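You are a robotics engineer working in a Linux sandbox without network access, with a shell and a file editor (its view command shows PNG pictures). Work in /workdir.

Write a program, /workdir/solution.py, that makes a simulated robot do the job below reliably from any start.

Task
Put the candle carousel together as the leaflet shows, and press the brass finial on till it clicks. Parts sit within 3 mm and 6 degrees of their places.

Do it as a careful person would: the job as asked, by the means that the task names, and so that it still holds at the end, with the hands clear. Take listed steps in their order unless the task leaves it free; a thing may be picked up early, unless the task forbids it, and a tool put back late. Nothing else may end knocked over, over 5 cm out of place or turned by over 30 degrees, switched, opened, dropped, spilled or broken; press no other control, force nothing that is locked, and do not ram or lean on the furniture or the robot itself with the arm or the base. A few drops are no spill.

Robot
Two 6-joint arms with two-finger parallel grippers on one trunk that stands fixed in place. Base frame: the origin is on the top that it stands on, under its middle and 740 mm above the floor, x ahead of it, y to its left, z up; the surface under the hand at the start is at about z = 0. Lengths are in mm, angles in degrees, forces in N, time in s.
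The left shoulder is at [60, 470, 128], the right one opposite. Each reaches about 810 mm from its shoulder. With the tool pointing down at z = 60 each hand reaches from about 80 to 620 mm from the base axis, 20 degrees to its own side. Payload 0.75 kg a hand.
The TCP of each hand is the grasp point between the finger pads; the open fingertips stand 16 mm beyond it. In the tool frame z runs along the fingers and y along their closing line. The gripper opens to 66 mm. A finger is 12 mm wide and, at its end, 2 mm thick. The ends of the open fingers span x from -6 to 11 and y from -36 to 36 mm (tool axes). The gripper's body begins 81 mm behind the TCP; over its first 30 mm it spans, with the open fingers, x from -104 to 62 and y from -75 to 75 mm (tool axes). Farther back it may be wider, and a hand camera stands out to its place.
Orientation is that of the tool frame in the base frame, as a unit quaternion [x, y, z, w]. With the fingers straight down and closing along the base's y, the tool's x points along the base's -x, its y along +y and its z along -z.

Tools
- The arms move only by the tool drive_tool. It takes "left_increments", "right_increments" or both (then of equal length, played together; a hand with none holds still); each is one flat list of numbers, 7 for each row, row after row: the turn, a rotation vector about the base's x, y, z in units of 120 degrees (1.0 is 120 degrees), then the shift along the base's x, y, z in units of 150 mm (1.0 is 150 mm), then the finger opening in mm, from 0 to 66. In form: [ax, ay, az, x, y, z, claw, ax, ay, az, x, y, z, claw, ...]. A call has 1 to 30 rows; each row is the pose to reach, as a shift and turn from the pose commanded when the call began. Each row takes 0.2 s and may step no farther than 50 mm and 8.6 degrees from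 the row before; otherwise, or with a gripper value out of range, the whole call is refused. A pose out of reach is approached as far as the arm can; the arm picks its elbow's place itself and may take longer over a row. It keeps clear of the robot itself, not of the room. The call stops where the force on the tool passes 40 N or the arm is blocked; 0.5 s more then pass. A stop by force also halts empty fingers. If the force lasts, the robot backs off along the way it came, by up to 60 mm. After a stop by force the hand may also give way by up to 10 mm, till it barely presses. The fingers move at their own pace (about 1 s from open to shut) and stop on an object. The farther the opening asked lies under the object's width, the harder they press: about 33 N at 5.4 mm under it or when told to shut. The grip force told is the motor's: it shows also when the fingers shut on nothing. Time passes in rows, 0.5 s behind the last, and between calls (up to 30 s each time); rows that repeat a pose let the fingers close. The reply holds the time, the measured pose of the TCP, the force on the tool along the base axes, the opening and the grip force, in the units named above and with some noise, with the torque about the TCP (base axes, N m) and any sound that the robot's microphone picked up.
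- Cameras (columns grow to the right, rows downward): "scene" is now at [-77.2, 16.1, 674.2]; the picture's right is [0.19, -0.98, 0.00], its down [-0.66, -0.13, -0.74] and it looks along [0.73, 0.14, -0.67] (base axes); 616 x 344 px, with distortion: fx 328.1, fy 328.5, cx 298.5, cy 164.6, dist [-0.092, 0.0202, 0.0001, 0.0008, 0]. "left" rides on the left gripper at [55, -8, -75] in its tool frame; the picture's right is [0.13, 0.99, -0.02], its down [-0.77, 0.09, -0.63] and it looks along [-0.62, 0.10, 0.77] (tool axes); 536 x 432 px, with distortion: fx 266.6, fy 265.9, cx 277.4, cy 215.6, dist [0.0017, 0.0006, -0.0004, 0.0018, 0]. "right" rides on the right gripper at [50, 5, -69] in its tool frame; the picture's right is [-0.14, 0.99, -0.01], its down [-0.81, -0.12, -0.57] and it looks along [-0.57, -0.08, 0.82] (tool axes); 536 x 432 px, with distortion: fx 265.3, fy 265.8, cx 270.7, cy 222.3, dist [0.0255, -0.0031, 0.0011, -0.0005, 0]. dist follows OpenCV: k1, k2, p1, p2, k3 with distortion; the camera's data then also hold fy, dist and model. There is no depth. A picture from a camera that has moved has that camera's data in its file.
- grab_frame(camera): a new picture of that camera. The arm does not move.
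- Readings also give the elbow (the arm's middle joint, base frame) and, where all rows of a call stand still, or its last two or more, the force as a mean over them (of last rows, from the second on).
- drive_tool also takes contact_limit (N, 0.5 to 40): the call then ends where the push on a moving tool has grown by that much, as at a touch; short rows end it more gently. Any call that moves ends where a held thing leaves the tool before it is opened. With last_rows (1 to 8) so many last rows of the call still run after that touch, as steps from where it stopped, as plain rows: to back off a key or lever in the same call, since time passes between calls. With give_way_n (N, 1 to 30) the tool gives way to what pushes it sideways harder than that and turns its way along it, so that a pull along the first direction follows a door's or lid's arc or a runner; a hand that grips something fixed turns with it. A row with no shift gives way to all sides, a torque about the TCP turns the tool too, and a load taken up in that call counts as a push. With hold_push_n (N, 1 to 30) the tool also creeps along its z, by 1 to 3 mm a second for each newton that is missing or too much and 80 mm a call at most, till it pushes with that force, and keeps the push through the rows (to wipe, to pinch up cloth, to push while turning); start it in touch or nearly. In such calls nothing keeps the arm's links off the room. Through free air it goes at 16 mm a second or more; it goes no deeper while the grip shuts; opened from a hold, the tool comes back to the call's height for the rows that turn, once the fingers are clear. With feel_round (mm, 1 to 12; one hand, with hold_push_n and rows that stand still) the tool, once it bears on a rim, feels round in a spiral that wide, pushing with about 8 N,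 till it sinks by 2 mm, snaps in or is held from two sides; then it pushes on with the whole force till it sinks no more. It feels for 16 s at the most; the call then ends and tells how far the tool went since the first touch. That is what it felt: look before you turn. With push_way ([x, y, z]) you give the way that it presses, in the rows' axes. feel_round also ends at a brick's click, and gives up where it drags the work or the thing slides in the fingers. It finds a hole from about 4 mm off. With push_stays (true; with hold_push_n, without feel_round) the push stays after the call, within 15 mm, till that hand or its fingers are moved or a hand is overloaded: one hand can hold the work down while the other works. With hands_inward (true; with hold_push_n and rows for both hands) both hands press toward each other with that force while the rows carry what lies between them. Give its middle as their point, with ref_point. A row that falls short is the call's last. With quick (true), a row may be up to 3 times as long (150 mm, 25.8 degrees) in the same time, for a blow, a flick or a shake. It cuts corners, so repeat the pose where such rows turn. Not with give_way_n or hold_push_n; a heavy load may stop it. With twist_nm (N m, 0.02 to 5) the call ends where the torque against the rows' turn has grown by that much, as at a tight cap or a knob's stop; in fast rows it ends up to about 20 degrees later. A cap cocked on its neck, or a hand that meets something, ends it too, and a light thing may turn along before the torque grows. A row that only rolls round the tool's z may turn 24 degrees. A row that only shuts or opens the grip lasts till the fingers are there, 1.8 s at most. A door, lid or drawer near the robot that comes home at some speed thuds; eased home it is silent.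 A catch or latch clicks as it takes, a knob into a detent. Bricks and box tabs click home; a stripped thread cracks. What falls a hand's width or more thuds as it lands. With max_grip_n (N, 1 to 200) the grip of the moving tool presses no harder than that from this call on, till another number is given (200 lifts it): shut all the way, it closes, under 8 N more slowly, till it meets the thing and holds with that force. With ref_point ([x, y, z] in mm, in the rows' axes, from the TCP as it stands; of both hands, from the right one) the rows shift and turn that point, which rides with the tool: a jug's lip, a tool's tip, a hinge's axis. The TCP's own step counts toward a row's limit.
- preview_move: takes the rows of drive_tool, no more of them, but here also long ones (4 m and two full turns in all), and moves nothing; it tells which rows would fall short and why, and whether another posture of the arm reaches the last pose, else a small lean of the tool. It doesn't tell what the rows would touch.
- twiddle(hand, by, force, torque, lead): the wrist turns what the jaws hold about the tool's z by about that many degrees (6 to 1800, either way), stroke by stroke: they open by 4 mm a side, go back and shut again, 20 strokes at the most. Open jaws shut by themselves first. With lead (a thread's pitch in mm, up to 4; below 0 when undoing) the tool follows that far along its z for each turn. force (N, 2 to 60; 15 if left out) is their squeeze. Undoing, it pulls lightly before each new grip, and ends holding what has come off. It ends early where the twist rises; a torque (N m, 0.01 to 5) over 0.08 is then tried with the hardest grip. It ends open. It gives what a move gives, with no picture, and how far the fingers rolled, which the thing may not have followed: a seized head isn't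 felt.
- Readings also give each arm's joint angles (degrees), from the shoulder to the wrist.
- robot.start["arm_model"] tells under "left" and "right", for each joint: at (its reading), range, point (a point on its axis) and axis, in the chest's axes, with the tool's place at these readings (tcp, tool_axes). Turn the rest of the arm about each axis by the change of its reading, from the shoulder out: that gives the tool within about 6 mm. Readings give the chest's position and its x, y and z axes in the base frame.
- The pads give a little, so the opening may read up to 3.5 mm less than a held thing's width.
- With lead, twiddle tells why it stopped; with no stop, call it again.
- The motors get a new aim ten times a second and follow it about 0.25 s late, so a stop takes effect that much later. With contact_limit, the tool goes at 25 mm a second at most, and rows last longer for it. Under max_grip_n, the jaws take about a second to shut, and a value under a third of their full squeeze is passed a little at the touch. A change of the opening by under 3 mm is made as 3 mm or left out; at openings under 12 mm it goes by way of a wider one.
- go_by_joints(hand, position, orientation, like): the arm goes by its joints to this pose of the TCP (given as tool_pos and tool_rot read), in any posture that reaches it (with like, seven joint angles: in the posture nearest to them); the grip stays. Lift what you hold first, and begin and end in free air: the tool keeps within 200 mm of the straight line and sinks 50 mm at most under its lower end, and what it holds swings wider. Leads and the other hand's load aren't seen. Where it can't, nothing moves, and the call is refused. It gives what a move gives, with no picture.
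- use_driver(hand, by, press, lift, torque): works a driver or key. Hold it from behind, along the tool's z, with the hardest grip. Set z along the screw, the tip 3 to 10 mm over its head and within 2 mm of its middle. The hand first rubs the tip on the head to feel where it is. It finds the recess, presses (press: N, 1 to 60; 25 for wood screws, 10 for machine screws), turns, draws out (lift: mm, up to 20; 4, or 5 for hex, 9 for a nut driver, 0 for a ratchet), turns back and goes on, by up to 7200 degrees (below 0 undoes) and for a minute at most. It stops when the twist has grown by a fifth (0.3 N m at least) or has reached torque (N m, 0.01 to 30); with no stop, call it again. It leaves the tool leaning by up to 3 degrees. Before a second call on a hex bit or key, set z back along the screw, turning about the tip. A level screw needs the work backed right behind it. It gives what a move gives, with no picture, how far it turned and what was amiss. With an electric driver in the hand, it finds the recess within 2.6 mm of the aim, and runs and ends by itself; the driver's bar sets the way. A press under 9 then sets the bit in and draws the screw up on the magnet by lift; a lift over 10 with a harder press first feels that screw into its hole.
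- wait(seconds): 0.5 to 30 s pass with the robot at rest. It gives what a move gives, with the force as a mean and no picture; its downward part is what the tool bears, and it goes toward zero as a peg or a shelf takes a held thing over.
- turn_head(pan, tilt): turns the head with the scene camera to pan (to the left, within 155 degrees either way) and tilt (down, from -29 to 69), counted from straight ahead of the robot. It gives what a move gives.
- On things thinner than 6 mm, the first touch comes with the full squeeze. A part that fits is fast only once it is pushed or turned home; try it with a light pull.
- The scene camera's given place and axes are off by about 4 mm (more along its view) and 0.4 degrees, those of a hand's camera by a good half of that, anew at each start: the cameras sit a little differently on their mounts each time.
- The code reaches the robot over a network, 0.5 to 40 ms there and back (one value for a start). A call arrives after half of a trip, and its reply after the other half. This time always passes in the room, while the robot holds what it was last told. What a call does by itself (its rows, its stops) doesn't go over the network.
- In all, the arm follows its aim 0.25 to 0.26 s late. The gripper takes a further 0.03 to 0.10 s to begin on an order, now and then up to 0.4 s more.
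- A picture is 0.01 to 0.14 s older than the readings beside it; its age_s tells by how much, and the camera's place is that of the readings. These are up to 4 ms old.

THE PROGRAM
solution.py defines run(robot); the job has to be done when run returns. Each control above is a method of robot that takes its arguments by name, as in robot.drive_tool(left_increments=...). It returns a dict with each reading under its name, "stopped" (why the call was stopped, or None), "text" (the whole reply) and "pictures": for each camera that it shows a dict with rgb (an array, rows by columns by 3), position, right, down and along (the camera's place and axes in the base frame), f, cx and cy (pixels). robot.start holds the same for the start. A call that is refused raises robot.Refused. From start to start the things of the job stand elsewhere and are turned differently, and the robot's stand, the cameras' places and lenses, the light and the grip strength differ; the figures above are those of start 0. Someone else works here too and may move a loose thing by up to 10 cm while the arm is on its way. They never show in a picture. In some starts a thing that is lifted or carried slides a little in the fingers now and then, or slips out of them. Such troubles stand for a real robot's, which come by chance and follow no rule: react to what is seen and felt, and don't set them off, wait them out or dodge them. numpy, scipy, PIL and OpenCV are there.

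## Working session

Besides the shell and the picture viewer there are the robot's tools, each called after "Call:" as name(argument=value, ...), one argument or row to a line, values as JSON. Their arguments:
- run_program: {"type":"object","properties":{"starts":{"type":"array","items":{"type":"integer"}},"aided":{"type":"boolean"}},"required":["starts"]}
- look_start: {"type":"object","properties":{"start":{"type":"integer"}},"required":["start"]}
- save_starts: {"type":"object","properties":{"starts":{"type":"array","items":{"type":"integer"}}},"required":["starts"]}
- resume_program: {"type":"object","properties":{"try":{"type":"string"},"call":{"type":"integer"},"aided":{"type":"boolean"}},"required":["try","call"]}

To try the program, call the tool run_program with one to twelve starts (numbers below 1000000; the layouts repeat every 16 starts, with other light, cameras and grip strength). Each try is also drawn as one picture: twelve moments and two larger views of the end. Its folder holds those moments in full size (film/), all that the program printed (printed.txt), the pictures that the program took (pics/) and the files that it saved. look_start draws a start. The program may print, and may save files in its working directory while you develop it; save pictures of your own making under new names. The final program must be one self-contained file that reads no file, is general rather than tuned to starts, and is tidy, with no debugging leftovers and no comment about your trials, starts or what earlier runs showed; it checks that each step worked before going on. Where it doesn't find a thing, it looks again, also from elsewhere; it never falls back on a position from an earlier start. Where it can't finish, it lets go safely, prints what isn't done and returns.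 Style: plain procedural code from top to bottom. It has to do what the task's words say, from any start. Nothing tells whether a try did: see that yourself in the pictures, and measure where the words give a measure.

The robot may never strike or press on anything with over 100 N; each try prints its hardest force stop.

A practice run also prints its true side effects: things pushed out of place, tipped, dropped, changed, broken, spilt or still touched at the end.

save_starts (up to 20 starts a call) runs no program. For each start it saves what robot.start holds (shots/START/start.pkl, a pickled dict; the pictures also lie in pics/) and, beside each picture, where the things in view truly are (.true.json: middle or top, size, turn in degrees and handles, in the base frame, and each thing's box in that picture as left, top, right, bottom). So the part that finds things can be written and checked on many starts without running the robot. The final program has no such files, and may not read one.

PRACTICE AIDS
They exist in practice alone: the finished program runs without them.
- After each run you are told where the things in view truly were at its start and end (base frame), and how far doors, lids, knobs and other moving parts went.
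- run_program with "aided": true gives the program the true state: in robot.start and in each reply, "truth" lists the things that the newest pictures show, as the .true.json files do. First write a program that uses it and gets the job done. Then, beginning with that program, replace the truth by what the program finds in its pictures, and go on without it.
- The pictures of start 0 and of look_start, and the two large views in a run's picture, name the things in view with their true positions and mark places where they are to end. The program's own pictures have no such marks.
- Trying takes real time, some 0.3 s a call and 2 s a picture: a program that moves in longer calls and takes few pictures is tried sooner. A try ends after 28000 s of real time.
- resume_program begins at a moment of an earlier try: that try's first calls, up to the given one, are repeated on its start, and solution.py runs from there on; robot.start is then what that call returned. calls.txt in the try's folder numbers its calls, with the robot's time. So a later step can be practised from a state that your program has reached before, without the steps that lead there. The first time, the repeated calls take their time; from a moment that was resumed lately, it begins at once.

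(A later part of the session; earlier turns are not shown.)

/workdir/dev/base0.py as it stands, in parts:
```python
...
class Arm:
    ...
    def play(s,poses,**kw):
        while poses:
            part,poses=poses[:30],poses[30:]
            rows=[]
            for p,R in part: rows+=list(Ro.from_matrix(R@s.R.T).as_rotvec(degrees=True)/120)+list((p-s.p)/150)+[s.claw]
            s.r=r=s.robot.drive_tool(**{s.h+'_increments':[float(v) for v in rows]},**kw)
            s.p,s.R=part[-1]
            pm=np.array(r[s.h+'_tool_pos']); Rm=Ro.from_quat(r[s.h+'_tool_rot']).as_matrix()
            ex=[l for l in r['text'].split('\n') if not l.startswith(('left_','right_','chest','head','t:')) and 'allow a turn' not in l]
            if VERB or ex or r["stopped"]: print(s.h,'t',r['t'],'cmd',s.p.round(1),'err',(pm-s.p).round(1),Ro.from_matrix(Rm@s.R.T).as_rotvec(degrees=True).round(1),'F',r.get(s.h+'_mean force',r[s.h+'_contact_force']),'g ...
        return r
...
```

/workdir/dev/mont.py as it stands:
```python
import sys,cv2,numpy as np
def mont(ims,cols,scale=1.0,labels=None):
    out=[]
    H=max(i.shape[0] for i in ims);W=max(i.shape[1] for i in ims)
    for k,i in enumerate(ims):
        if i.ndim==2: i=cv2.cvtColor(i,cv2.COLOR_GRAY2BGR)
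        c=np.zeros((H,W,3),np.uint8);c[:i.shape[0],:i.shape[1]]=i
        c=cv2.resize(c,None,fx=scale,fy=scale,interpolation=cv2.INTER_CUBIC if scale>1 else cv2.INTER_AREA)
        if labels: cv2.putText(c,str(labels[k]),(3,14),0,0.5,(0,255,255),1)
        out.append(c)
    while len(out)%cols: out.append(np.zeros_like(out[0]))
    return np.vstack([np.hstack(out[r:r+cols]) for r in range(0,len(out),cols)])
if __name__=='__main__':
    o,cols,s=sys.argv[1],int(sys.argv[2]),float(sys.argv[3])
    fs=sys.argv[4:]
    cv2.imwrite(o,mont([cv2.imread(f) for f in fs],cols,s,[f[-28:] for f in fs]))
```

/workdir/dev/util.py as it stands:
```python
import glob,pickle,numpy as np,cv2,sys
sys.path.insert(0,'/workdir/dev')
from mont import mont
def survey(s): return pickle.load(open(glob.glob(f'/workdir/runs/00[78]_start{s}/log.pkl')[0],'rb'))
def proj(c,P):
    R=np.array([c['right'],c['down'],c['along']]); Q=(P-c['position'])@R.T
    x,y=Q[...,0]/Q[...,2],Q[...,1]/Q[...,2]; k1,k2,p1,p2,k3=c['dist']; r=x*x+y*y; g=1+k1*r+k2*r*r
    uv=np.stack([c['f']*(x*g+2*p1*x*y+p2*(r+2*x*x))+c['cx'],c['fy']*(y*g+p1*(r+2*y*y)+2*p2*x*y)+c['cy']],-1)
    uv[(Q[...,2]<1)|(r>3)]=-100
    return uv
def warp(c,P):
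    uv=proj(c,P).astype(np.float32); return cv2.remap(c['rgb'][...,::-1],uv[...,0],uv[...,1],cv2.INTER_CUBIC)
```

View /workdir/tmp/a.png

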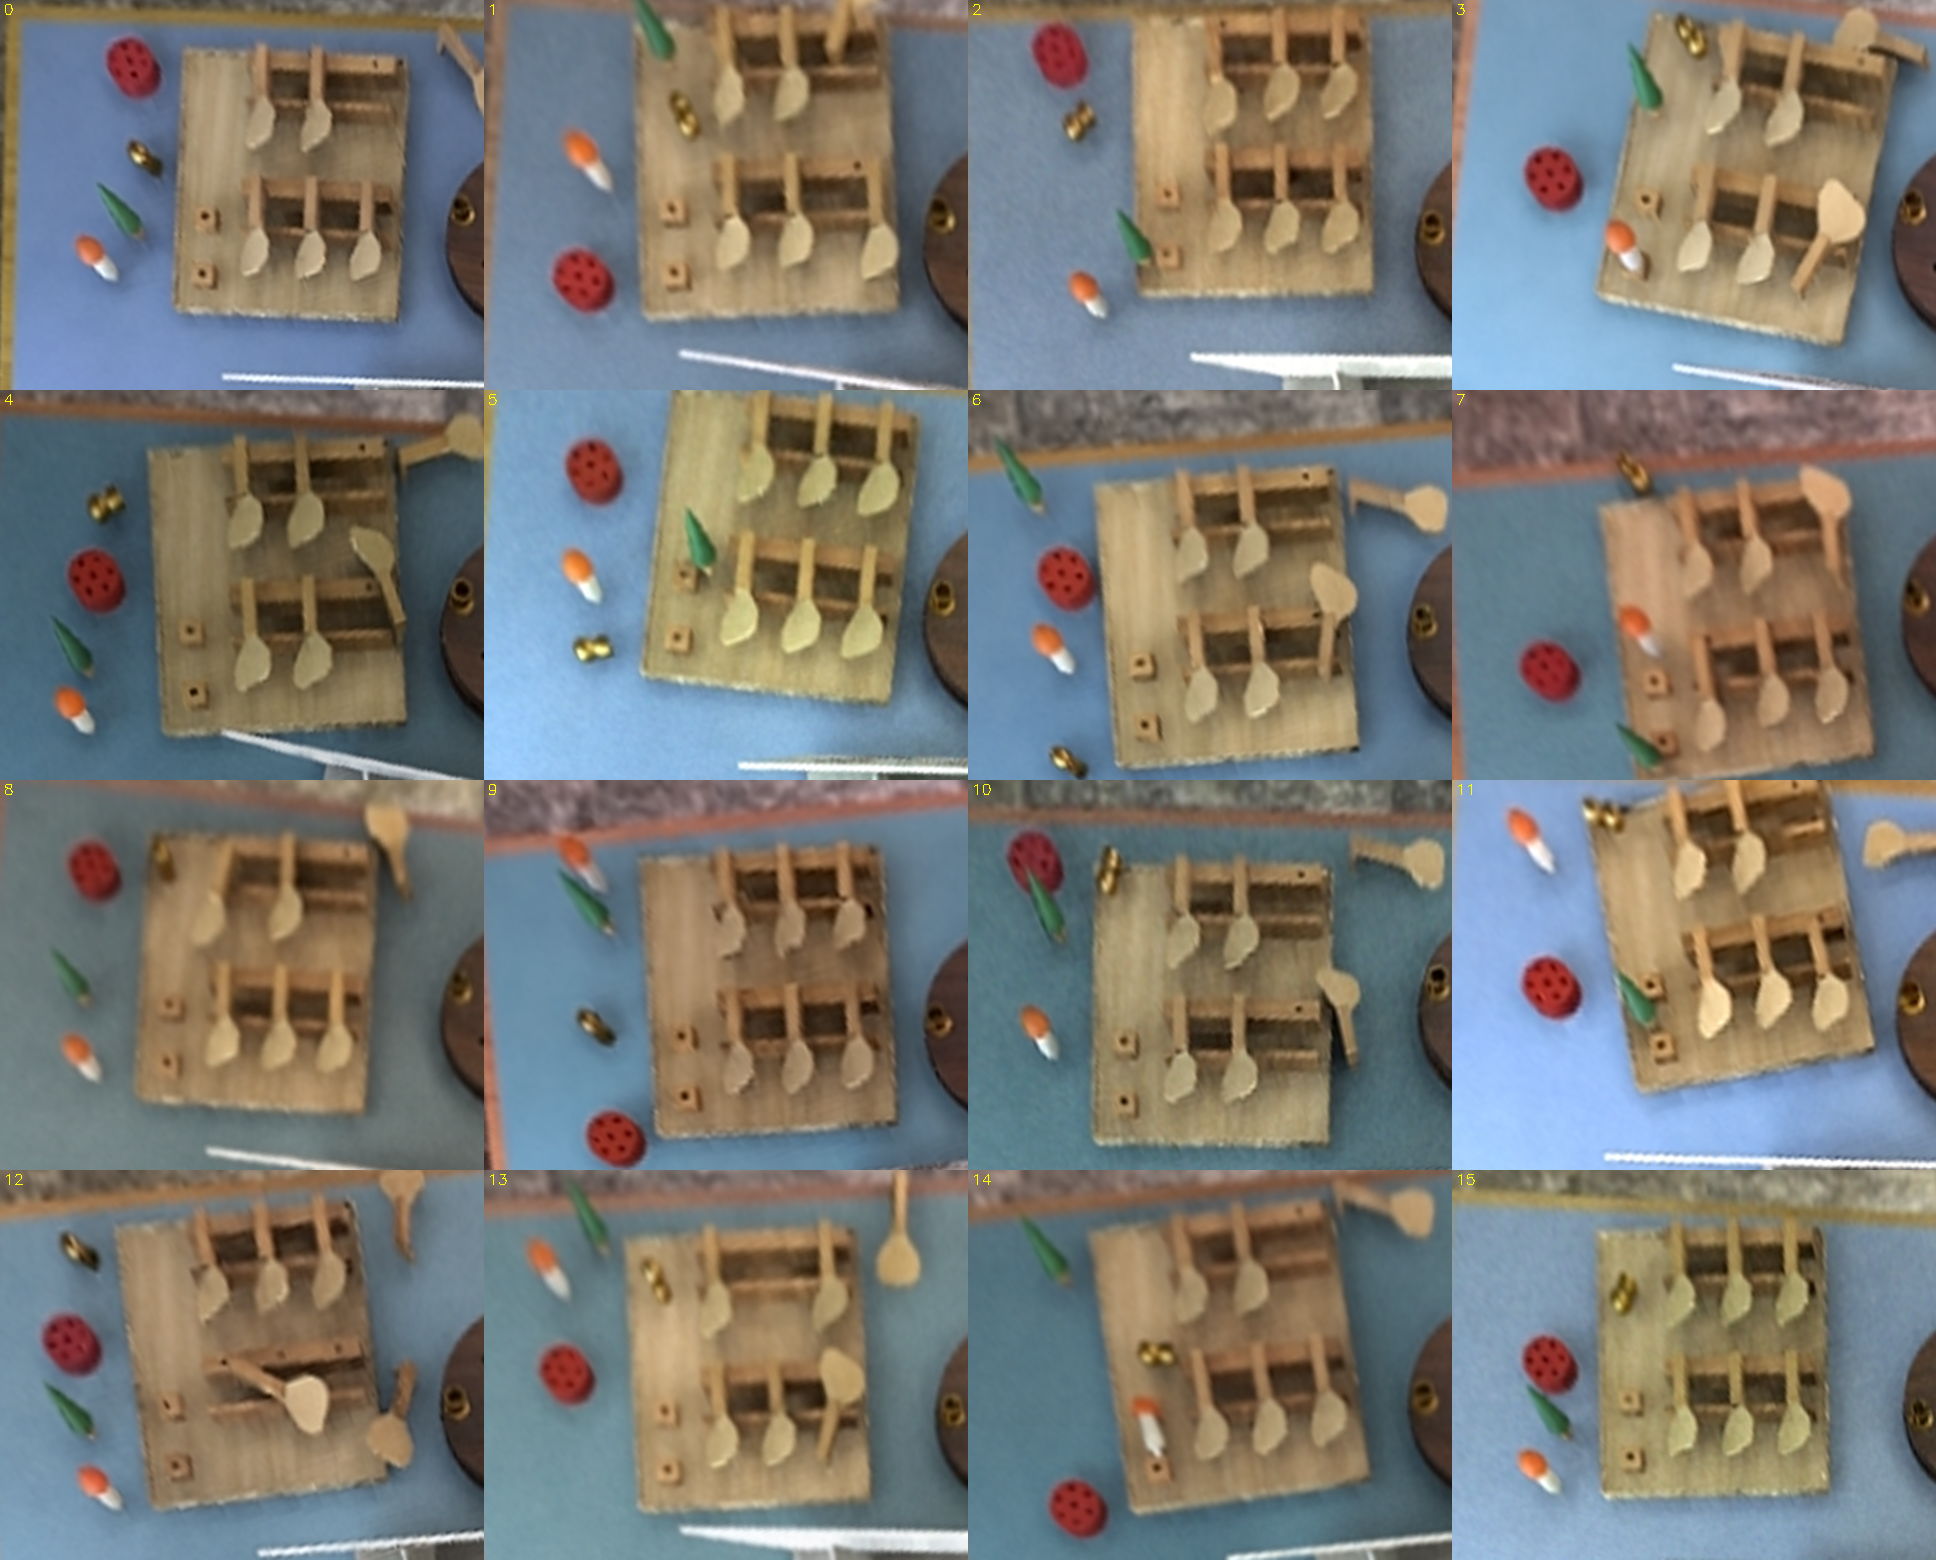

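View /workdir/tmp/b.png

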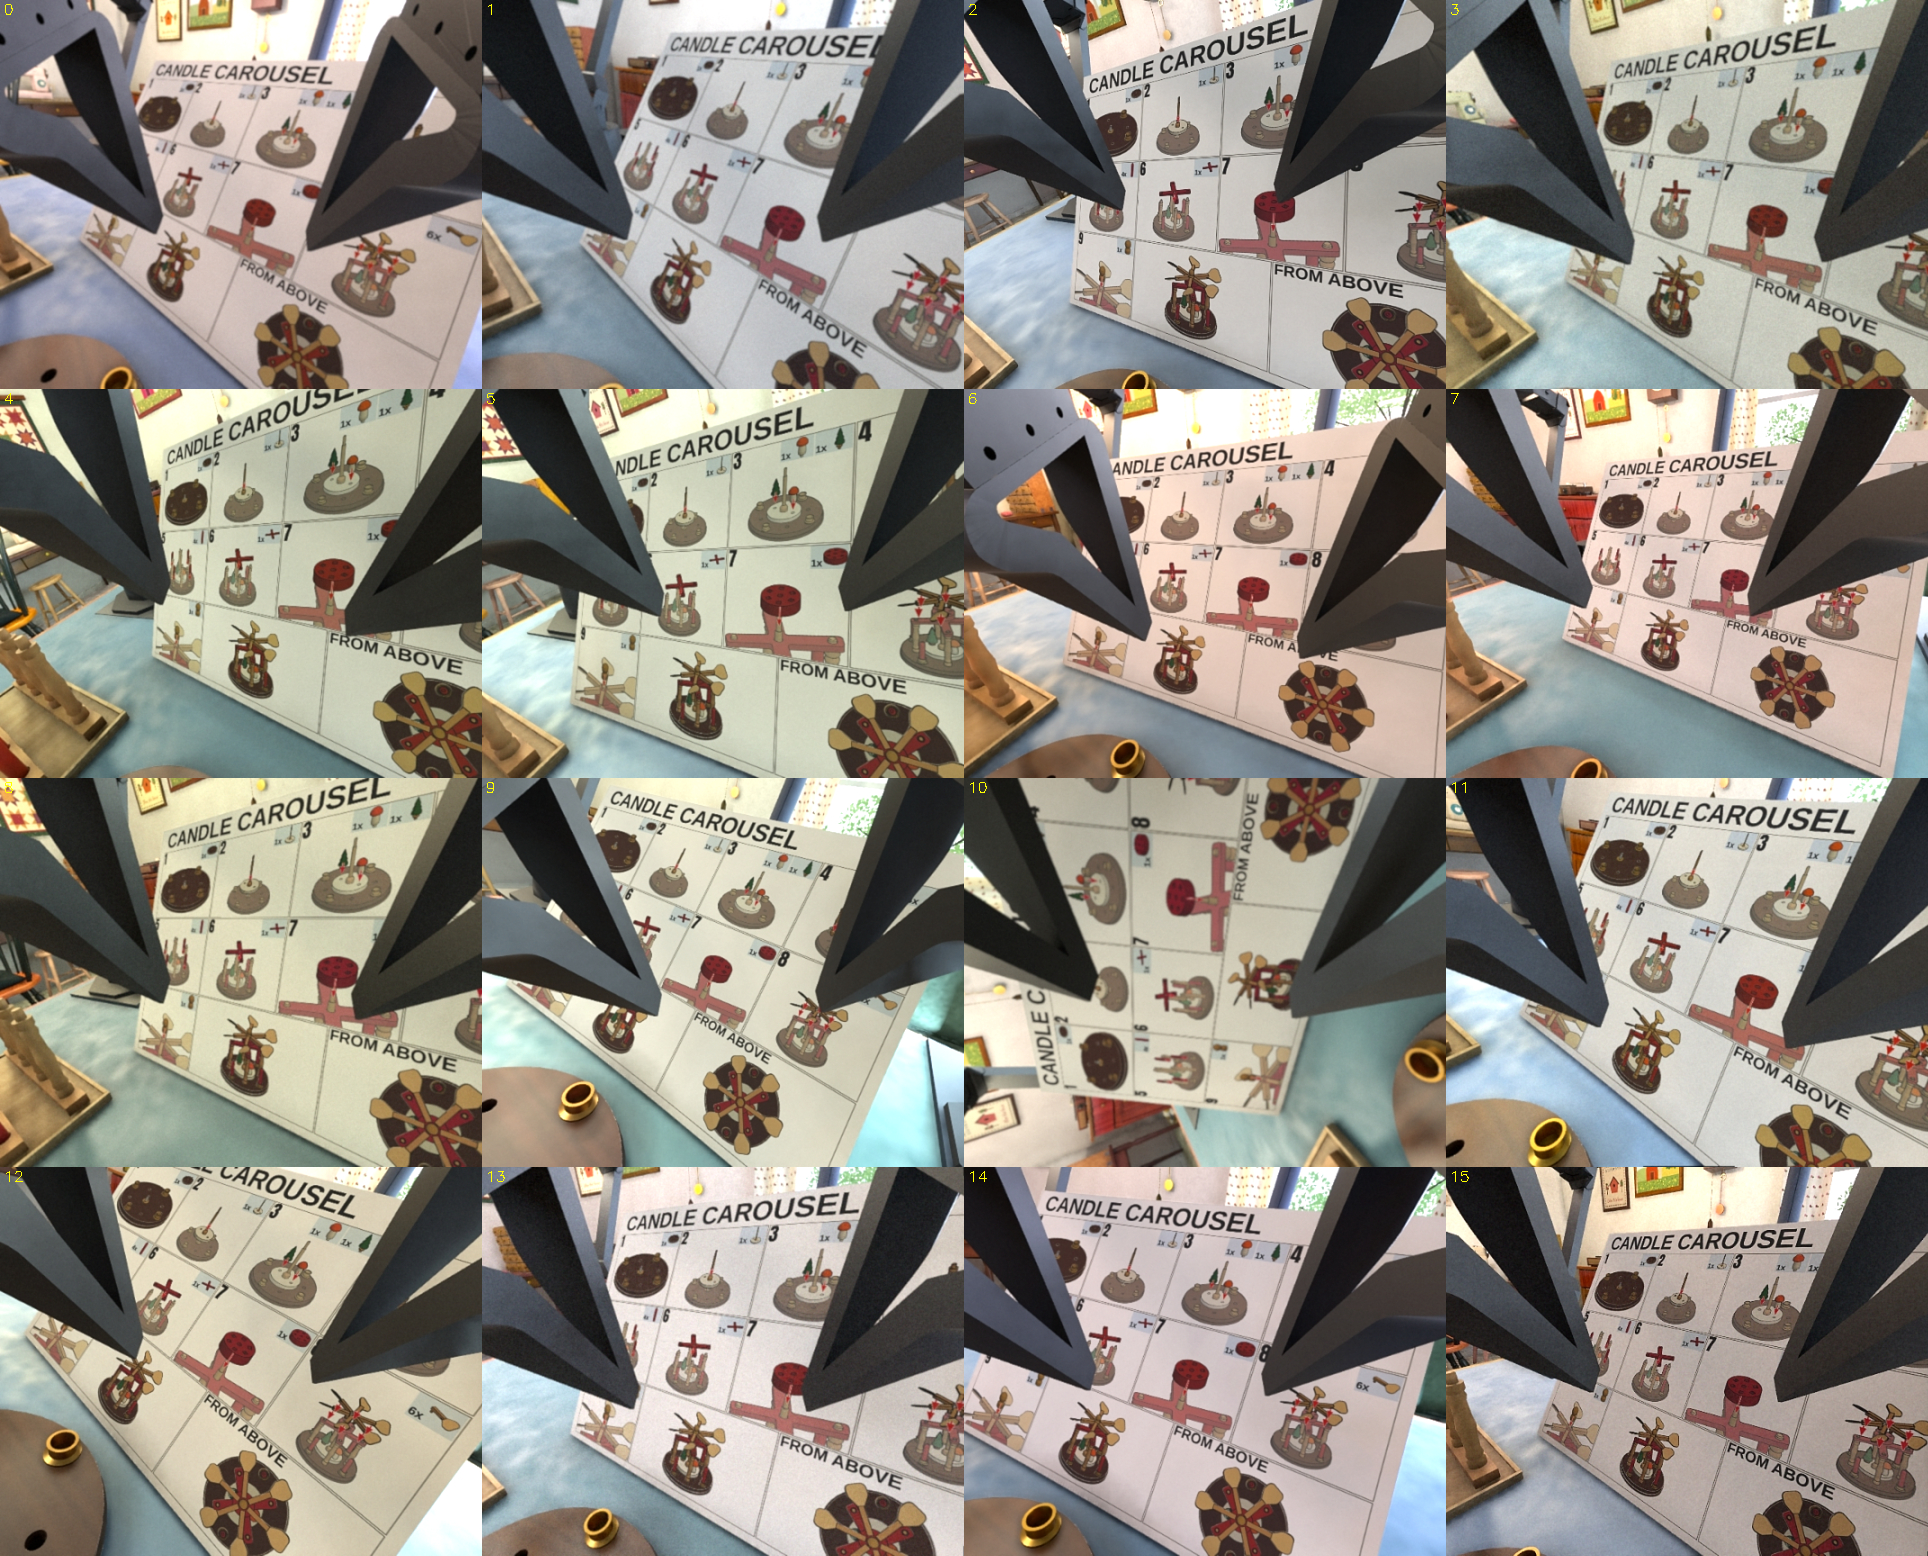

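```bash
cd /workdir
python3 - <<'E'
import sys; sys.path.insert(0,'/workdir/dev')
from util import *
import collections
S=collections.defaultdict(list); sc=[]
for s in range(16):
    d=survey(s); T=d['start']['truth']; b=T[0]
    g={t['name']:t for t in T}
    k=(b['size'][0]/200*4+g['turned pillar']['size'][2]/123*1.5+g['spindle turntable']['size'][2]/145.2*2+g['top cross']['size'][0]/121.4*1.5)/9
    sc.append(round(k,4))
    z=b['foot_top_z'][0]
    for t in g.values(): S[t['name']].append(np.r_[t['size']]/k)
    P=[np.array(t['centre']) for t in T if 'pillar' in t['name']]; C=[np.array(t['centre']) for t in T if 'candle' in t['name']]
    ey=(P[2]-P[0]+C[2]-C[0]); ey/=np.linalg.norm(ey); ex=np.cross(ey,[0,0,1]); M=np.array([ex,ey,[0,0,1]])
    o=P[0]*[1,1,0]+[0,0,z]
    S['rel'].append(np.concatenate([M@(np.array(p)-o)/k for p in (P[2],C[0],g['spindle turntable']['centre'],g['top cross']['centre'])]))
print(sc)
for k,v in S.items(): print(k,np.mean(v,0).round(2))
E
python3 - <<'E'
import sys; sys.path.insert(0,'/workdir/dev')
from util import *
d=survey(1)
cv2.imwrite('/workdir/tmp/a.png',mont([e[2]['rgb'][::-1,::-1,::-1] for e in d['log'] if e[0] in('left','right','base')][:12],4,.9,[i for i,e in enumerate(d['log']) if e[0] in('left','right','base')]))
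E
```

```text
[0.9702, 1.0955, 1.0056, 1.0739, 1.0433, 1.0585, 1.0462, 1.0195, 0.9737, 1.0246, 0.9927, 1.0282, 1.0179, 0.9927, 1.023, 0.9702]
carousel base [200.18 200.18  42.06]
turned pillar [ 16.4   16.4  122.92]
little candle [13.4  13.4  67.77]
spindle turntable [ 89.44  89.44 145.02]
top cross [121.39 121.39   7.65]
little fir tree [23.77 23.77 66.81]
toadstool [26.59 26.59 50.58]
vane hub [50.63 50.63 15.37]
carousel vane [99.66 41.08 31.53]
rel [ 0.0000e+00  1.1450e+02  7.0220e+01  6.1850e+01 -8.0000e-02  4.1750e+01
  1.8109e+02  2.0770e+01  8.0070e+01  1.8116e+02  1.4491e+02  2.1120e+01]
```

View /workdir/tmp/a.png

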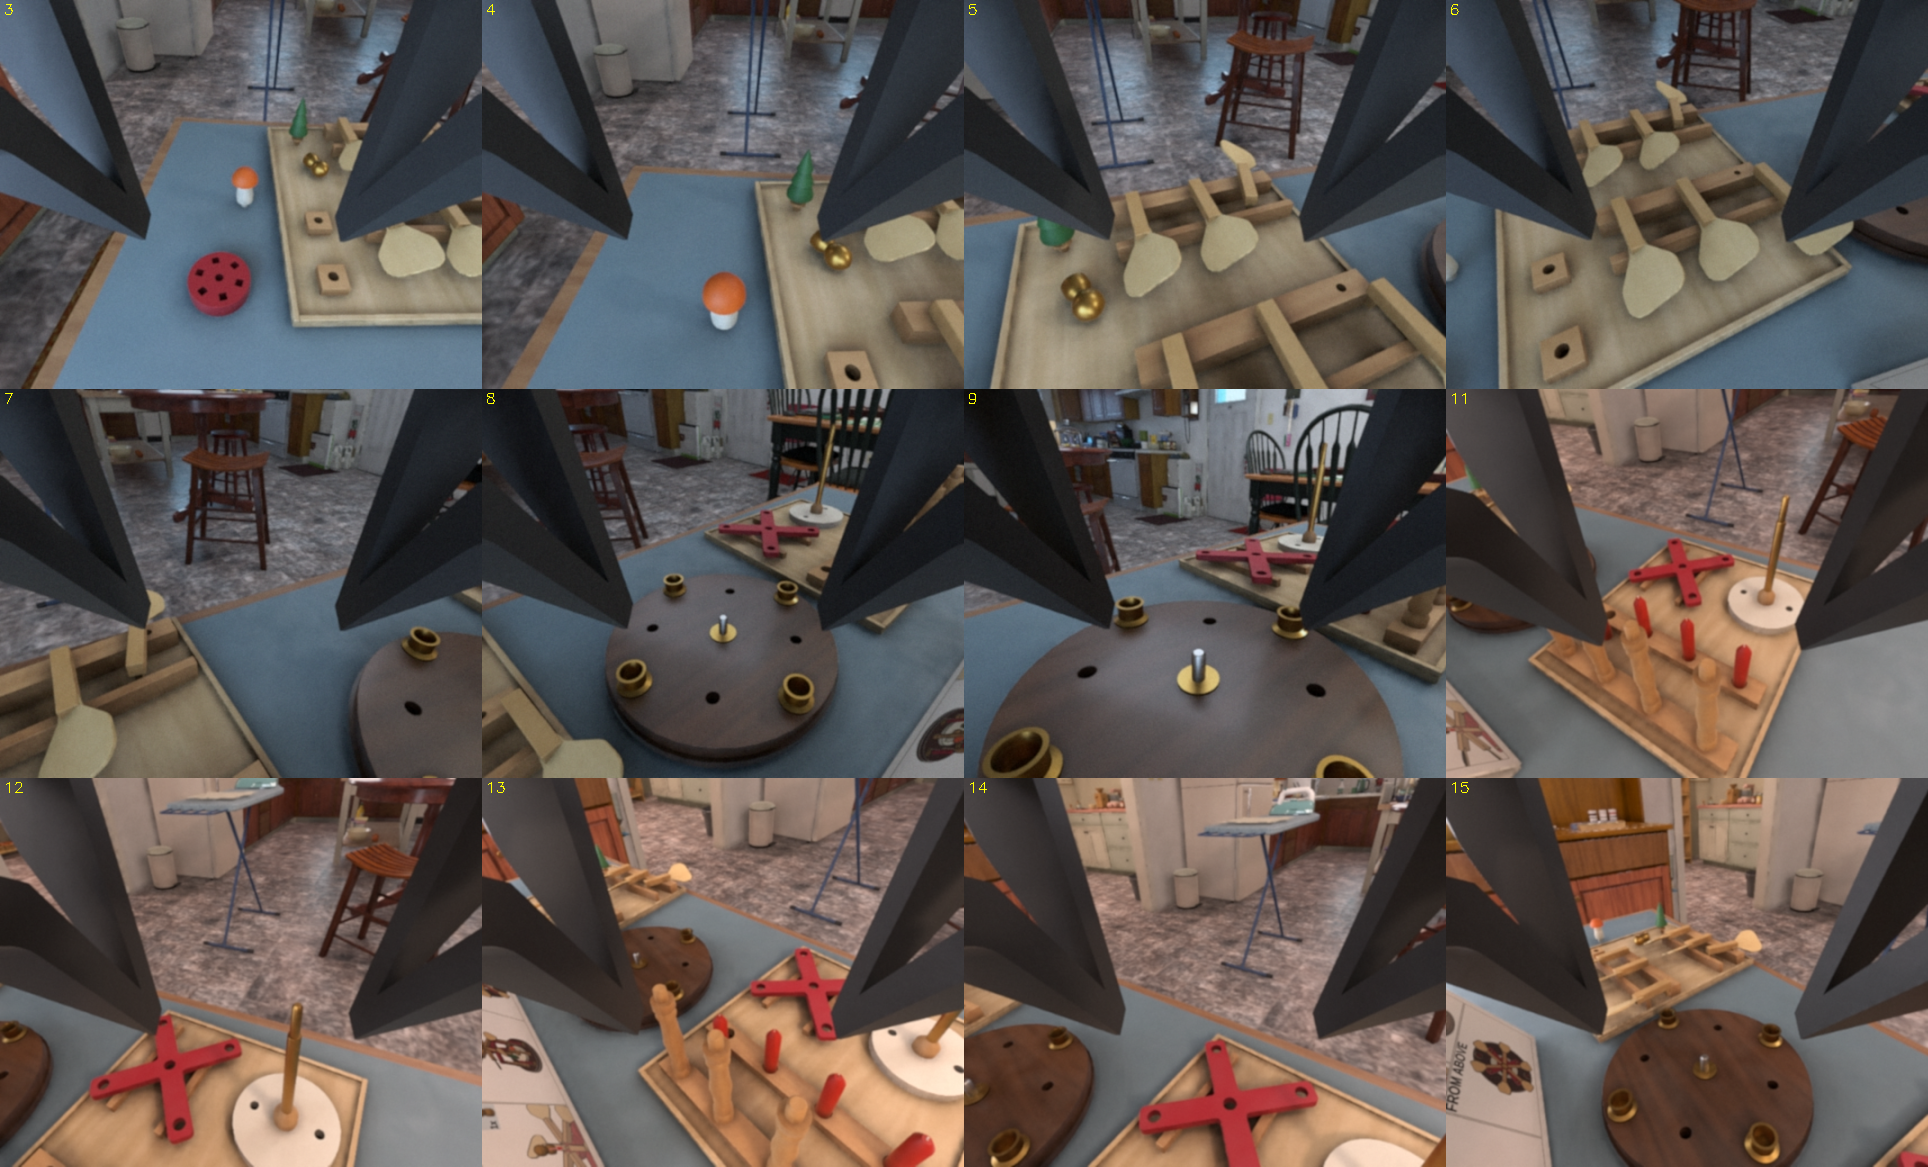

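```bash
cd /workdir; mkdir -p dev/src; cat > dev/src/10_geometry.py <<'E'
"""Puts the candle carousel together in the leaflet's order and presses the finial home."""
from itertools import product
from types import SimpleNamespace as Record

import cv2
import numpy as np
from scipy.spatial import ConvexHull
from scipy.spatial.transform import Rotation

# ---------------------------------------------------------------- poses

X, Y, Z = np.eye(3)
DEG = np.pi / 180
norm = np.linalg.norm


def unit(v):
    v = np.asarray(v, float)
    return v / (norm(v, axis=-1, keepdims=True) + 1e-12)


def wrap(degrees, period=360):
    return (degrees + period / 2) % period - period / 2


def heading(v):
    return np.arctan2(v[1], v[0]) / DEG


def angle(a, b):
    return np.arccos(np.clip(unit(a) @ unit(b), -1, 1)) / DEG


def shift(v):
    T = np.eye(4)
    T[:3, 3] = v
    return T


def twist(d):
    """Pose from a shift (mm) and a rotation vector (radians)."""
    T = shift(d[:3])
    T[:3, :3] = cv2.Rodrigues(np.array(d[3:], float))[0]
    return T


def untwist(T):
    return np.r_[T[:3, 3], Rotation.from_matrix(T[:3, :3]).as_rotvec()]


def turn(axis, degrees):
    return twist([0, 0, 0, *(axis * degrees * DEG)])


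def inverse(T):
    back = np.eye(4)
    back[:3, :3] = T[:3, :3].T
    back[:3, 3] = -T[:3, 3] @ T[:3, :3]
    return back


def apply(T, points):
    return np.asarray(points, float) @ T[:3, :3].T + T[:3, 3]


def adjoint(T):
    """Carries a small twist from the frame T to the frame that T is given in."""
    x, y, z = T[:3, 3]
    A = np.zeros((6, 6))
    A[:3, :3] = A[3:, 3:] = T[:3, :3]
    A[:3, 3:] = np.array([[0, -z, y], [z, 0, -x], [-y, x, 0]]) @ T[:3, :3]
    return A


E
cat > dev/src/20_shapes.py <<'E'
# ---------------------------------------------------------------- building blocks of shapes

OUTLINE, CREASE, INNER, HOLE = range(4)
WOOD, WALNUT, BRASS, RED, GREEN, ORANGE, WHITE, GREY = range(8)
COMPASS = unit([d for d in product((-1, 0, 1), repeat=3) if any(d)])


def edge_rows(point, along, first, second, outward, kind, colour):
    """Edge samples: place, tangent (as long as the sample), both faces' normals, outward way, kind, colour."""
    columns = [c.reshape(-1, 3) for c in np.broadcast_arrays(point, along, first, second, outward)]
    return np.hstack(columns + [np.tile([kind, colour], (len(columns[0]), 1))])


def line(a, b, first, second, outward, kind, colour):
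    count = max(1, round(norm(b - a, axis=-1).max() / 2))
    return np.vstack([edge_rows(a + (b - a) * (i + 0.5) / count, (b - a) / count, first, second, outward, kind, colour)
                      for i in range(count)])


def spokes(count, phase=0.0):
    a = (np.arange(count) + phase) * 2 * np.pi / count
    return np.c_[np.cos(a), np.sin(a), 0 * a]


def lathe(profile, colour, at=(0, 0, 0)):
    """A turned piece from its (radius, height) profile, bottom to top. A piece is (edges, convex solids)."""
    profile = np.array([(0, profile[0][1]), *profile, (0, profile[-1][1])], float)
    steps = np.diff(profile, axis=0)
    normals = unit(np.c_[steps[:, 1], -steps[:, 0]])
    edges, solids = [], []
    for (r, z), a, b in zip(profile[1:], normals, normals[1:]):
        bend = np.arctan2(a[0] * b[1] - a[1] * b[0], a @ b) / DEG
        if bend > 0 or bend < -50:
            out = spokes(max(24, round(r) * 3))
            first, second = out * a[0] + Z * a[1], out * b[0] + Z * b[1]
            kind = CREASE if bend > 50 else OUTLINE if bend > 0 else INNER
            edges.append(edge_rows(at + out * r + Z * z, np.cross(Z, out) * 2 * np.pi * r / len(out),
                                   first, second, unit(first + second), kind, colour))
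    for (r0, z0), (r1, z1), n in zip(profile[1:], profile[2:], normals[1:]):
        if z1 > z0 + 0.3:
            out = spokes(120 if r0 > 20 else 32)
            first, second = (spokes(len(out), phase) * n[0] + Z * n[1] for phase in (-0.5, 0.5))
            edges.append(line(at + out * r0 + Z * z0, at + out * r1 + Z * z1, first, second, unit(first + second),
                              OUTLINE, colour))
            out = spokes(32 if r0 > 20 else 12)
            solids.append(at + np.vstack([out * r0 + Z * z0, out * r1 + Z * z1]))
    return np.vstack(edges), solids


def prism(corners, low, high, colour, T=np.eye(4)):
    """A convex, anticlockwise outline drawn out along z and then placed at T."""
    corners = np.c_[corners, np.zeros(len(corners))]
    sides = unit(np.cross(np.roll(corners, -1, 0) - corners, Z)) @ T[:3, :3].T
    bottom, top, up = apply(T, corners + Z * low), apply(T, corners + Z * high), T[:3, 2]
    edges = []
    for i, after in enumerate(sides):
        side = sides[i - 1]
        edges += [line(top[i - 1], top[i], up, side, unit(side + up), CREASE, colour),
                  line(bottom[i - 1], bottom[i], -up, side, unit(side - up), CREASE, colour),
                  line(bottom[i], top[i], side, after, unit(side + after), CREASE if side @ after < 0.5 else OUTLINE,
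                       colour)]
    return np.vstack(edges), [np.vstack([bottom, top])]


def box(xs, ys, zs, colour, T=np.eye(4)):
    return prism([(xs[0], ys[0]), (xs[1], ys[0]), (xs[1], ys[1]), (xs[0], ys[1])], *zs, colour, T)


def hole(radius, at, facing=Z):
    out = spokes(20)
    return edge_rows(at + out * radius, np.cross(Z, out) * radius * np.pi / 10, facing, facing, out, HOLE, GREY), []


def square_hole(half, T):
    corners, outward = apply(T, spokes(4, 0.5) * half * 2 ** 0.5), spokes(4) @ T[:3, :3].T
    return line(np.roll(corners, 1, 0), corners, T[:3, 2], T[:3, 2], outward, HOLE, GREY), []


def shape(*pieces):
    """Joins pieces: edge samples for the cameras, bounding planes for lines of sight and for clearances."""
    edges = np.vstack([piece[0] for piece in pieces])
    solids = [solid for piece in pieces for solid in piece[1]]
    faces = [np.vstack([unit(np.unique(ConvexHull(s).equations[:, :3].round(5) + 0.0, axis=0)), COMPASS])
             for s in solids]
    most = max(map(len, faces))
    normals = np.array([np.resize(f, (most, 3)) for f in faces])
    offsets = np.array([(s @ n.T).max(0) for s, n in zip(solids, normals)])
    centres = np.array([(s.max(0) + s.min(0)) / 2 for s in solids])
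    radii = np.array([norm(s - c, axis=1).max() for s, c in zip(solids, centres)])
    for n, offset in zip(normals, offsets):
        edges = edges[((edges[:, :3] + 0.1 * (edges[:, 6:9] + edges[:, 9:12])) @ n.T - offset).max(1) > 0]
    corners = np.vstack(solids)
    middle = (corners.max(0) + corners.min(0)) / 2
    return Record(point=edges[:, :3], along=edges[:, 3:6], first=edges[:, 6:9], second=edges[:, 9:12],
                  outward=edges[:, 12:15], kind=edges[:, 15].astype(int), colour=edges[:, 16].astype(int),
                  normals=normals, offsets=offsets, centres=centres, radii=radii, corners=corners,
                  middle=middle, radius=norm(corners - middle, axis=1).max())


E
cat > dev/ba.py <<'E'
# shape bundle adjustment tools (dev only)
import sys; sys.path.insert(0,'/workdir/dev')
from util import *
for f in ('10_geometry','20_shapes'): exec(open(f'/workdir/dev/src/{f}.py').read())
SC=[0.9702, 1.0955, 1.0056, 1.0739, 1.0433, 1.0585, 1.0462, 1.0195, 0.9737, 1.0246, 0.9927, 1.0282, 1.0179, 0.9927, 1.023, 0.9702]
def camT(c):
    T=shift(c['position']); T[:3,:3]=Rotation.from_matrix(np.array([c['right'],c['down'],c['along']]).T).as_matrix(); return T
def project(c,Q):
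    z=np.maximum(Q[...,2],1e-3); x,y=np.clip(Q[...,0]/z,-2,2),np.clip(Q[...,1]/z,-2,2); k1,k2,p1,p2,k3=c['dist']; r=x*x+y*y; g=1+k1*r+k2*r*r
    return np.stack([c['f']*(x*g+2*p1*x*y+p2*(r+2*x*x))+c['cx'],c['fy']*(y*g+p1*(r+2*y*y)+2*p2*x*y)+c['cy']],-1)
def ray(c,uv):
    K=np.array([[c['f'],0,c['cx']],[0,c['fy'],c['cy']],[0,0,1]])
    p=cv2.undistortPoints(np.array(uv,float).reshape(-1,1,2),K,np.array(c['dist'],float))[:,0]
    return np.c_[p,np.ones(len(p))]
def blocked(sh,eye,pts,margin):
    d=pts-eye; L=norm(d,axis=1); u=d/L[:,None]; c=sh.centres-eye
    t=u@c.T; near=((c*c).sum(1)-t*t<(sh.radii+abs(margin))**2)&(t-sh.radii-margin<L[:,None])
    i,j=np.nonzero(near)
    a=(sh.offsets+margin-sh.normals@eye)[j]; b=np.einsum('kpc,kc->kp',sh.normals[j],d[i])
    r=a/np.where(abs(b)<1e-9,1e-9,b)
    hit=np.where(b<0,r,0).max(1,initial=0)<np.where(b>=0,r,1).min(1,initial=1)
    out=np.zeros(len(pts),bool); out[i[hit]]=True; return out
def visible(c,sh,T,occ=(),spacing=3):
    "T: object(units) -> camera(units)"
    eye=inverse(T)[:3,3]; v=unit(eye-sh.point); a=(v*sh.first).sum(1); b=(v*sh.second).sum(1)
    sil=((a>0)!=(b>0))&(sh.kind<=CREASE)
    I=np.nonzero(sil|((np.minimum(a,b)>0.1)&(sh.kind>OUTLINE)))[0]
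    Q=apply(T,sh.point[I]); uv=project(c,Q); H,W=c['rgb'].shape[:2]
    k=(Q[:,2]>10)&(uv[:,0]>5)&(uv[:,0]<W-6)&(uv[:,1]>5)&(uv[:,1]<H-6); I,Q,uv=I[k],Q[k],uv[k]
    l=norm(project(c,Q+sh.along[I]@T[:3,:3].T*.1)-uv,axis=1)*10
    k=np.diff(np.floor(np.r_[0,np.cumsum(np.minimum(l/spacing,1))]+1e-6))>0; I=I[k]
    I=I[~blocked(sh,eye,sh.point[I]+.15*(sh.first[I]+sh.second[I]),0)]
    for s2,T2 in occ:
        M=inverse(T2); I=I[~blocked(s2,M[:3,3],apply(M@T,sh.point[I]+.15*(sh.first[I]+sh.second[I])),0)]
    if 'mask' in c and len(I):
        uv=project(c,apply(T,sh.point[I])).round().astype(int); I=I[~c['mask'][uv[:,1],uv[:,0]]]
    return I,sil[I]
def sample(img,uv):
    uv=uv.astype(np.float32); return cv2.remap(img,uv[...,0],uv[...,1],cv2.INTER_CUBIC,borderMode=cv2.BORDER_REPLICATE)
OPP=np.array([[1/3,1/3,1/3],[.8,-.8,0],[.45,.45,-.9]],np.float32)
def measure(c,sh,T,I,L):
    if 'opp' not in c: c['opp']=cv2.GaussianBlur(c['rgb'].astype(np.float32),(0,0),.6)@OPP.T
    R=T[:3,:3]; Q=apply(T,sh.point[I]); uv=project(c,Q)
    D=np.stack([(project(c,Q+e*.01)-uv)*100 for e in np.eye(3)],-1)@R
    t=unit(np.einsum('nij,nj->ni',D,sh.along[I])); n=np.c_[t[:,1],-t[:,0]]
    n*=np.sign(np.einsum('ni,nij,nj->n',n,D,sh.outward[I])+1e-9)[:,None]
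    s=np.arange(-L-1,L+1.01,.5)
    pr=sum(sample(c['opp'],uv[:,None]+n[:,None]*s[None,:,None]+t[:,None]*k) for k in(-1.2,0,1.2))/3
    g=pr[:,2:]-pr[:,:-2]; m=norm(g,axis=2); s=s[1:-1]
    m=np.where((sh.kind[I]==HOLE)[:,None]&(g[...,0]<0),m*.4,m)
    rel=m/(pr[:,1:-1,0]+25)
    pk=(m[:,1:-1]>=m[:,:-2])&(m[:,1:-1]>m[:,2:])
    sc=pk*(rel/(rel+.05))[:,1:-1]*np.exp(-.5*(s[1:-1]/L)**2*1.5)
    j=sc.argmax(1)+1; r=np.arange(len(I)); a,b,cc=m[r,j-1],m[r,j],m[r,j+1]
    off=s[j]+.25*np.clip((a-cc)/np.minimum(a-2*b+cc,-1e-6),-1,1)
    w=sc.max(1)>0; st=rel[r,j]; w=w*st**2/(st**2+.035**2)
    G=np.einsum('ni,nij->nj',n,D)
    return off,w,G,np.c_[G,np.cross(sh.point[I],G)],uv,n
def maps(c,sig):
    key=('m',sig)
    if key not in c:
        o=cv2.GaussianBlur(c['rgb'].astype(np.float32),(0,0),.7)@OPP.T
        gx=cv2.Sobel(o,-1,1,0,scale=1/8)/(o[...,:1]+25); gy=cv2.Sobel(o,-1,0,1,scale=1/8)/(o[...,:1]+25)
        xx,yy,xy=(gx*gx).sum(2),(gy*gy).sum(2),(gx*gy).sum(2)
        f=np.dstack([xx-yy,2*xy])/(xx+yy+.04**2)[...,None]
        c[key]=cv2.GaussianBlur(f,(0,0),sig)
    return c[key]
def coarse(c,sh,T,S,I,rng=np.random.default_rng(0),N=600):
    I=I[np.linspace(0,len(I)-1,min(len(I),200)).astype(int)]
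    R=T[:3,:3]; Q=apply(T,sh.point[I]); uv=project(c,Q)
    D=np.stack([(project(c,Q+e*.01)-uv)*100 for e in np.eye(3)],-1)@R
    t=unit(np.einsum('nij,nj->ni',D,sh.along[I])); o=np.c_[t[:,1]**2-t[:,0]**2,-2*t[:,0]*t[:,1]]
    J=np.concatenate([D,np.cross(sh.point[I][:,None],D)],2)@np.linalg.cholesky(S+1e-12*np.eye(6))
    ev,V=np.linalg.eigh(np.einsum('nij,nik->jk',J,J)/len(I)); px=np.sqrt(np.maximum(ev,1e-9)); J=J@V
    z=rng.normal(size=(N*5,6))
    for sig in (4,4,3,3,2,2,1.2,1.2,.8):
        U=(uv+np.einsum('nij,kj->kni',J,z)).astype(np.float32)
        sc=(cv2.remap(maps(c,sig),U[...,0],U[...,1],cv2.INTER_LINEAR)*o).sum(2).mean(1)*max(1,sig/1.5)-.002*(z*z).sum(1)
        top=z[np.argsort(-sc)[:20]]
        z=np.vstack([top,np.repeat(top,N//20,0)+rng.normal(size=(N,6))*np.minimum(.5,.5*sig/px)])
    return T@twist(np.linalg.cholesky(S+1e-12*np.eye(6))@V@top[0])
def prior(T,ct,cr,ot=.5,orr=.3):
    A=adjoint(inverse(T)); return A@np.diag(np.r_[[ct]*3,[cr*DEG]*3]**2)@A.T+np.diag(np.r_[np.ones(3)*ot,np.ones(3)*orr*DEG]**2)
def fit(c,sh,T,S,occ=(),Ls=(4,3,3,2,2),co=True):
    T0=T; I,_=visible(c,sh,T,occ)
    if len(I)<12: return T,0,0
    if co: T=coarse(c,sh,T,S,I)
    Si=np.linalg.inv(S)
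    for L in Ls:
        I,_=visible(c,sh,T,occ)
        if len(I)<12: return T0,0,0
        off,w,G,J,uv,n=measure(c,sh,T,I,L); d=np.zeros(6); e=untwist(inverse(T0)@T)
        for _ in range(4):
            ww=w/(1+((off-J@d)/(L*.25))**2); d=np.linalg.solve(J.T@(J*ww[:,None])+Si,J.T@(ww*off)-Si@e)
        T=T@twist(d)
    return T,(w*(abs(off-J@d)<.8)).mean(),len(I)
def shape_step(make,par,obs,free,L=2,sig=1.0,poseprior=None):
    "obs: list of dict(c,T,occ,[T0,S]); updates par in place"
    sh=make(par); dP={}
    for k in free:
        for eps in (1e-4,-1e-4,3e-5):
            p=dict(par); p[k]+=eps; s2=make(p)
            if s2.point.shape==sh.point.shape and abs(s2.point-sh.point).max()<.05: dP[k]=(s2.point-sh.point)/eps; break
        else: print('no deriv',k)
    keys=list(dP); K=len(keys); Hs=np.eye(K)/sig**2; gs=np.zeros(K); back=[]; rs=[]
    for o in obs:
        I,_=visible(o['c'],sh,o['T'],o.get('occ',()))
        if len(I)<12: continue
        off,w,G,J,uv,n=measure(o['c'],sh,o['T'],I,L); w=w/(1+(off/(L*.35))**2)
        B=np.stack([(dP[k][I]*G).sum(1) for k in keys],1)
        Si=np.linalg.inv(o['S']); e=untwist(inverse(o['T0'])@o['T'])
        Hp=np.linalg.inv(J.T@(J*w[:,None])+Si); gp=J.T@(w*off)-Si@e; C=J.T@(B*w[:,None])
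        Hs+=B.T@(B*w[:,None])-C.T@Hp@C; gs+=B.T@(w*off)-C.T@Hp@gp; back.append((o,Hp,gp,C)); rs.append(np.sqrt((w*off**2).sum()/w.sum()))
    d=np.linalg.solve(Hs,gs)
    for k,v in zip(keys,d): par[k]+=v
    for o,Hp,gp,C in back: o['T']=o['T']@twist(Hp@(gp-C@d))
    return np.mean(rs),dict(zip(keys,np.sqrt(np.diag(np.linalg.inv(Hs)))))
def overlay(c,items,size=480,crop=True,pad=12,dots=True):
    uvs=[project(c,apply(T,sh.point[visible(c,sh,T,occ,2.5)[0]])) for sh,T,occ in items]
    H,W=c['rgb'].shape[:2]
    if crop and len(uvs[0]): lo=uvs[0].min(0)-pad; hi=uvs[0].max(0)+pad
    else: lo=np.zeros(2); hi=np.array([W,H])
    k=size/(hi-lo).max(); mid=(lo+hi)/2
    if W<600: k=-k
    M=np.array([[k,0,size/2-k*mid[0]],[0,k,size/2-k*mid[1]]])
    im=cv2.warpAffine(np.ascontiguousarray(c['rgb'][...,::-1]),M,(size,size),flags=cv2.INTER_CUBIC)
    im=np.clip(im*(235/max(np.percentile(im,99),60)),0,255).astype(np.uint8)
    if dots:
        for uv in uvs:
            for p in uv: cv2.circle(im,tuple(((M@np.r_[p,1])*16).round().astype(int).tolist()),14,(0,255,0),-1,cv2.LINE_AA,4)
    return im
def grid(c,T,o,ex,ey,xr,yr,k,step=10):
    "rectify onto plane o+ex*a+ey*b (object units), a to the right, b up"
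    a,b=np.meshgrid(np.arange(xr[0],xr[1],1/k),np.arange(yr[1],yr[0],-1/k))
    im=sample(np.ascontiguousarray(c['rgb'][...,::-1]),project(c,apply(T,np.array(o)+a[...,None]*ex+b[...,None]*ey)))
    im=np.clip(im*(235/max(np.percentile(im,99),60)),0,255).astype(np.uint8); ov=im.copy()
    for v in np.arange(np.ceil(xr[0]/step)*step,xr[1],step): cv2.line(ov,(int(round((v-xr[0])*k)),0),(int(round((v-xr[0])*k)),9999),(255,255,0),1)
    for v in np.arange(np.ceil(yr[0]/step)*step,yr[1],step): cv2.line(ov,(0,int(round((yr[1]-v)*k))),(9999,int(round((yr[1]-v)*k))),(255,255,0),1)
    im=cv2.addWeighted(im,.75,ov,.25,0); st=step*(1 if step*k>=28 else 2)
    for v in np.arange(np.ceil(xr[0]/st)*st,xr[1],st): cv2.putText(im,'%d'%v,(int((v-xr[0])*k),10),0,.35,(255,255,255),1)
    for v in np.arange(np.ceil(yr[0]/st)*st,yr[1],st): cv2.putText(im,'%d'%v,(0,int((yr[1]-v)*k)),0,.35,(255,255,255),1)
    return im
def side(c,T,xr,yr,k,step=5):
    e=inverse(T)[:3,3]; return grid(c,T,(0,0,0),unit(np.cross(Z,e)),Z,xr,yr,k,step)
def fingermasks(log):
    for h in ('left','right'):
        cs=[e[2] for e in log if e[1]==h and e[3].get(h+'_finger_gap',66)>64]
        if len(cs)<4: continue
        A=np.array([c['rgb'] for c in cs],np.float32); A=np.array([cv2.GaussianBlur(a,(0,0),1) for a in A])
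        m=(np.sort(A.max(3),0)[-2]<100)&((A.max(3)-A.min(3)).max(0)<36)
        m=cv2.morphologyEx(m.astype(np.uint8),cv2.MORPH_OPEN,np.ones((5,5)))
        n,lab,st,_=cv2.connectedComponentsWithStats(m); out=np.zeros_like(m)
        for i in np.argsort(-st[1:,4])[:2]+1: cv2.fillConvexPoly(out,cv2.convexHull(np.argwhere(lab==i)[:,::-1].astype(np.int32)),1)
        if out.mean()>.55: out=m
        out=cv2.dilate(out,np.ones((9,9)))>0
        for c in cs: c['mask']=out
def truthT(t,mid,s):
    T=turn(Z,t['yaw']); T[:3,3]=np.array(t['centre'])/s; return T@shift(-np.array(mid))
def camU(c,s):
    T=camT(c); T[:3,3]/=s; return T
def lite(c): return {k:v for k,v in c.items() if isinstance(k,str) and k!='opp'}
def show(par,sd=None): print(', '.join(f'{k}={v:.2f}'+(f'~{sd[k]:.2f}' if sd and sd.get(k,0)>.1 else '') for k,v in par.items()))
E
cat > dev/m_base.py <<'E'
from ba import *
def mk(p):
    g=Record(**p); H=g.H
    P=[lathe([(g.R0,0),(g.R0,g.z0),(g.R1,g.z1),(100,g.z2),(100,H)],WALNUT),lathe([(g.wr,H),(g.wr,H+g.wh)],BRASS),lathe([(g.pr,H+g.wh),(g.pr,g.pz),(g.pr2,g.top)],GREY)]
    for d in spokes(4): P+=[lathe([(g.fr,H),(g.fr,H+g.fh),(g.cr,H+g.fh2),(g.cr2,H+g.ch)],BRASS,d*g.cR),hole(g.ci,d*g.cR+Z*(H+g.ch))]
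    for d in spokes(4,.5): P+=[hole(g.hr,d*g.hR+Z*H)]
    return shape(*P)
par=dict(H=22.3,R0=97.1,z0=6.1,R1=95.1,z1=10.2,z2=16.1,wr=11.1,wh=2.1,pr=3.3,pz=40.3,pr2=2.2,top=42.06,fr=13.1,fh=2.1,fh2=3.1,cr=10.1,cr2=10.3,ch=13.3,cR=84,ci=7.5,hr=4.6,hR=65)
if __name__=='__main__':
    sh=mk(par); obs=[]
    for s in range(16):
        d=survey(s); fingermasks(d['log'])
        for e in d['log']:
            if e[0]!='base' or s==5: continue
            c=e[2]; T0=inverse(camU(c,SC[s]))@truthT(d['start']['truth'][0],(0,0,21.03),SC[s]); S=prior(T0,6,2.5)
            T,q,n=fit(c,sh,T0,S)
            if q>.25: obs.append(dict(c=lite(c),T=T,T0=T0,S=S,s=s))
    print(len(obs))
    for L in (4,4,3,3,3,2,2,2):
        r,sd=shape_step(mk,par,obs,[k for k in par if k!='top'],L); print(round(r,3),end=' ')
    show(par,sd); sh=mk(par)
    pickle.dump((par,obs),open('/workdir/tmp/base.pkl','wb'))
    cv2.imwrite('/workdir/tmp/a.png',mont([overlay(o['c'],[(sh,o['T'],())],640) for o in obs[1:40:13]],3))
E
cd dev; time python3 m_base.py
```

```text
60
0.792 0.591 0.437 0.409 0.402 0.317 0.301 0.297 H=21.96, R0=98.88, z0=6.10~1.00, R1=95.10~1.00, z1=10.20~1.00, z2=9.93, wr=11.79, wh=2.23, pr=3.89, pz=38.84~0.35, pr2=2.63, top=42.06, fr=12.69, fh=2.20, fh2=4.10, cr=8.97, cr2=10.36, ch=15.02, cR=84.49, ci=7.93, hr=5.00, hR=65.36
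real	0m23.349s
user	0m28.251s
sys	0m0.893s
```

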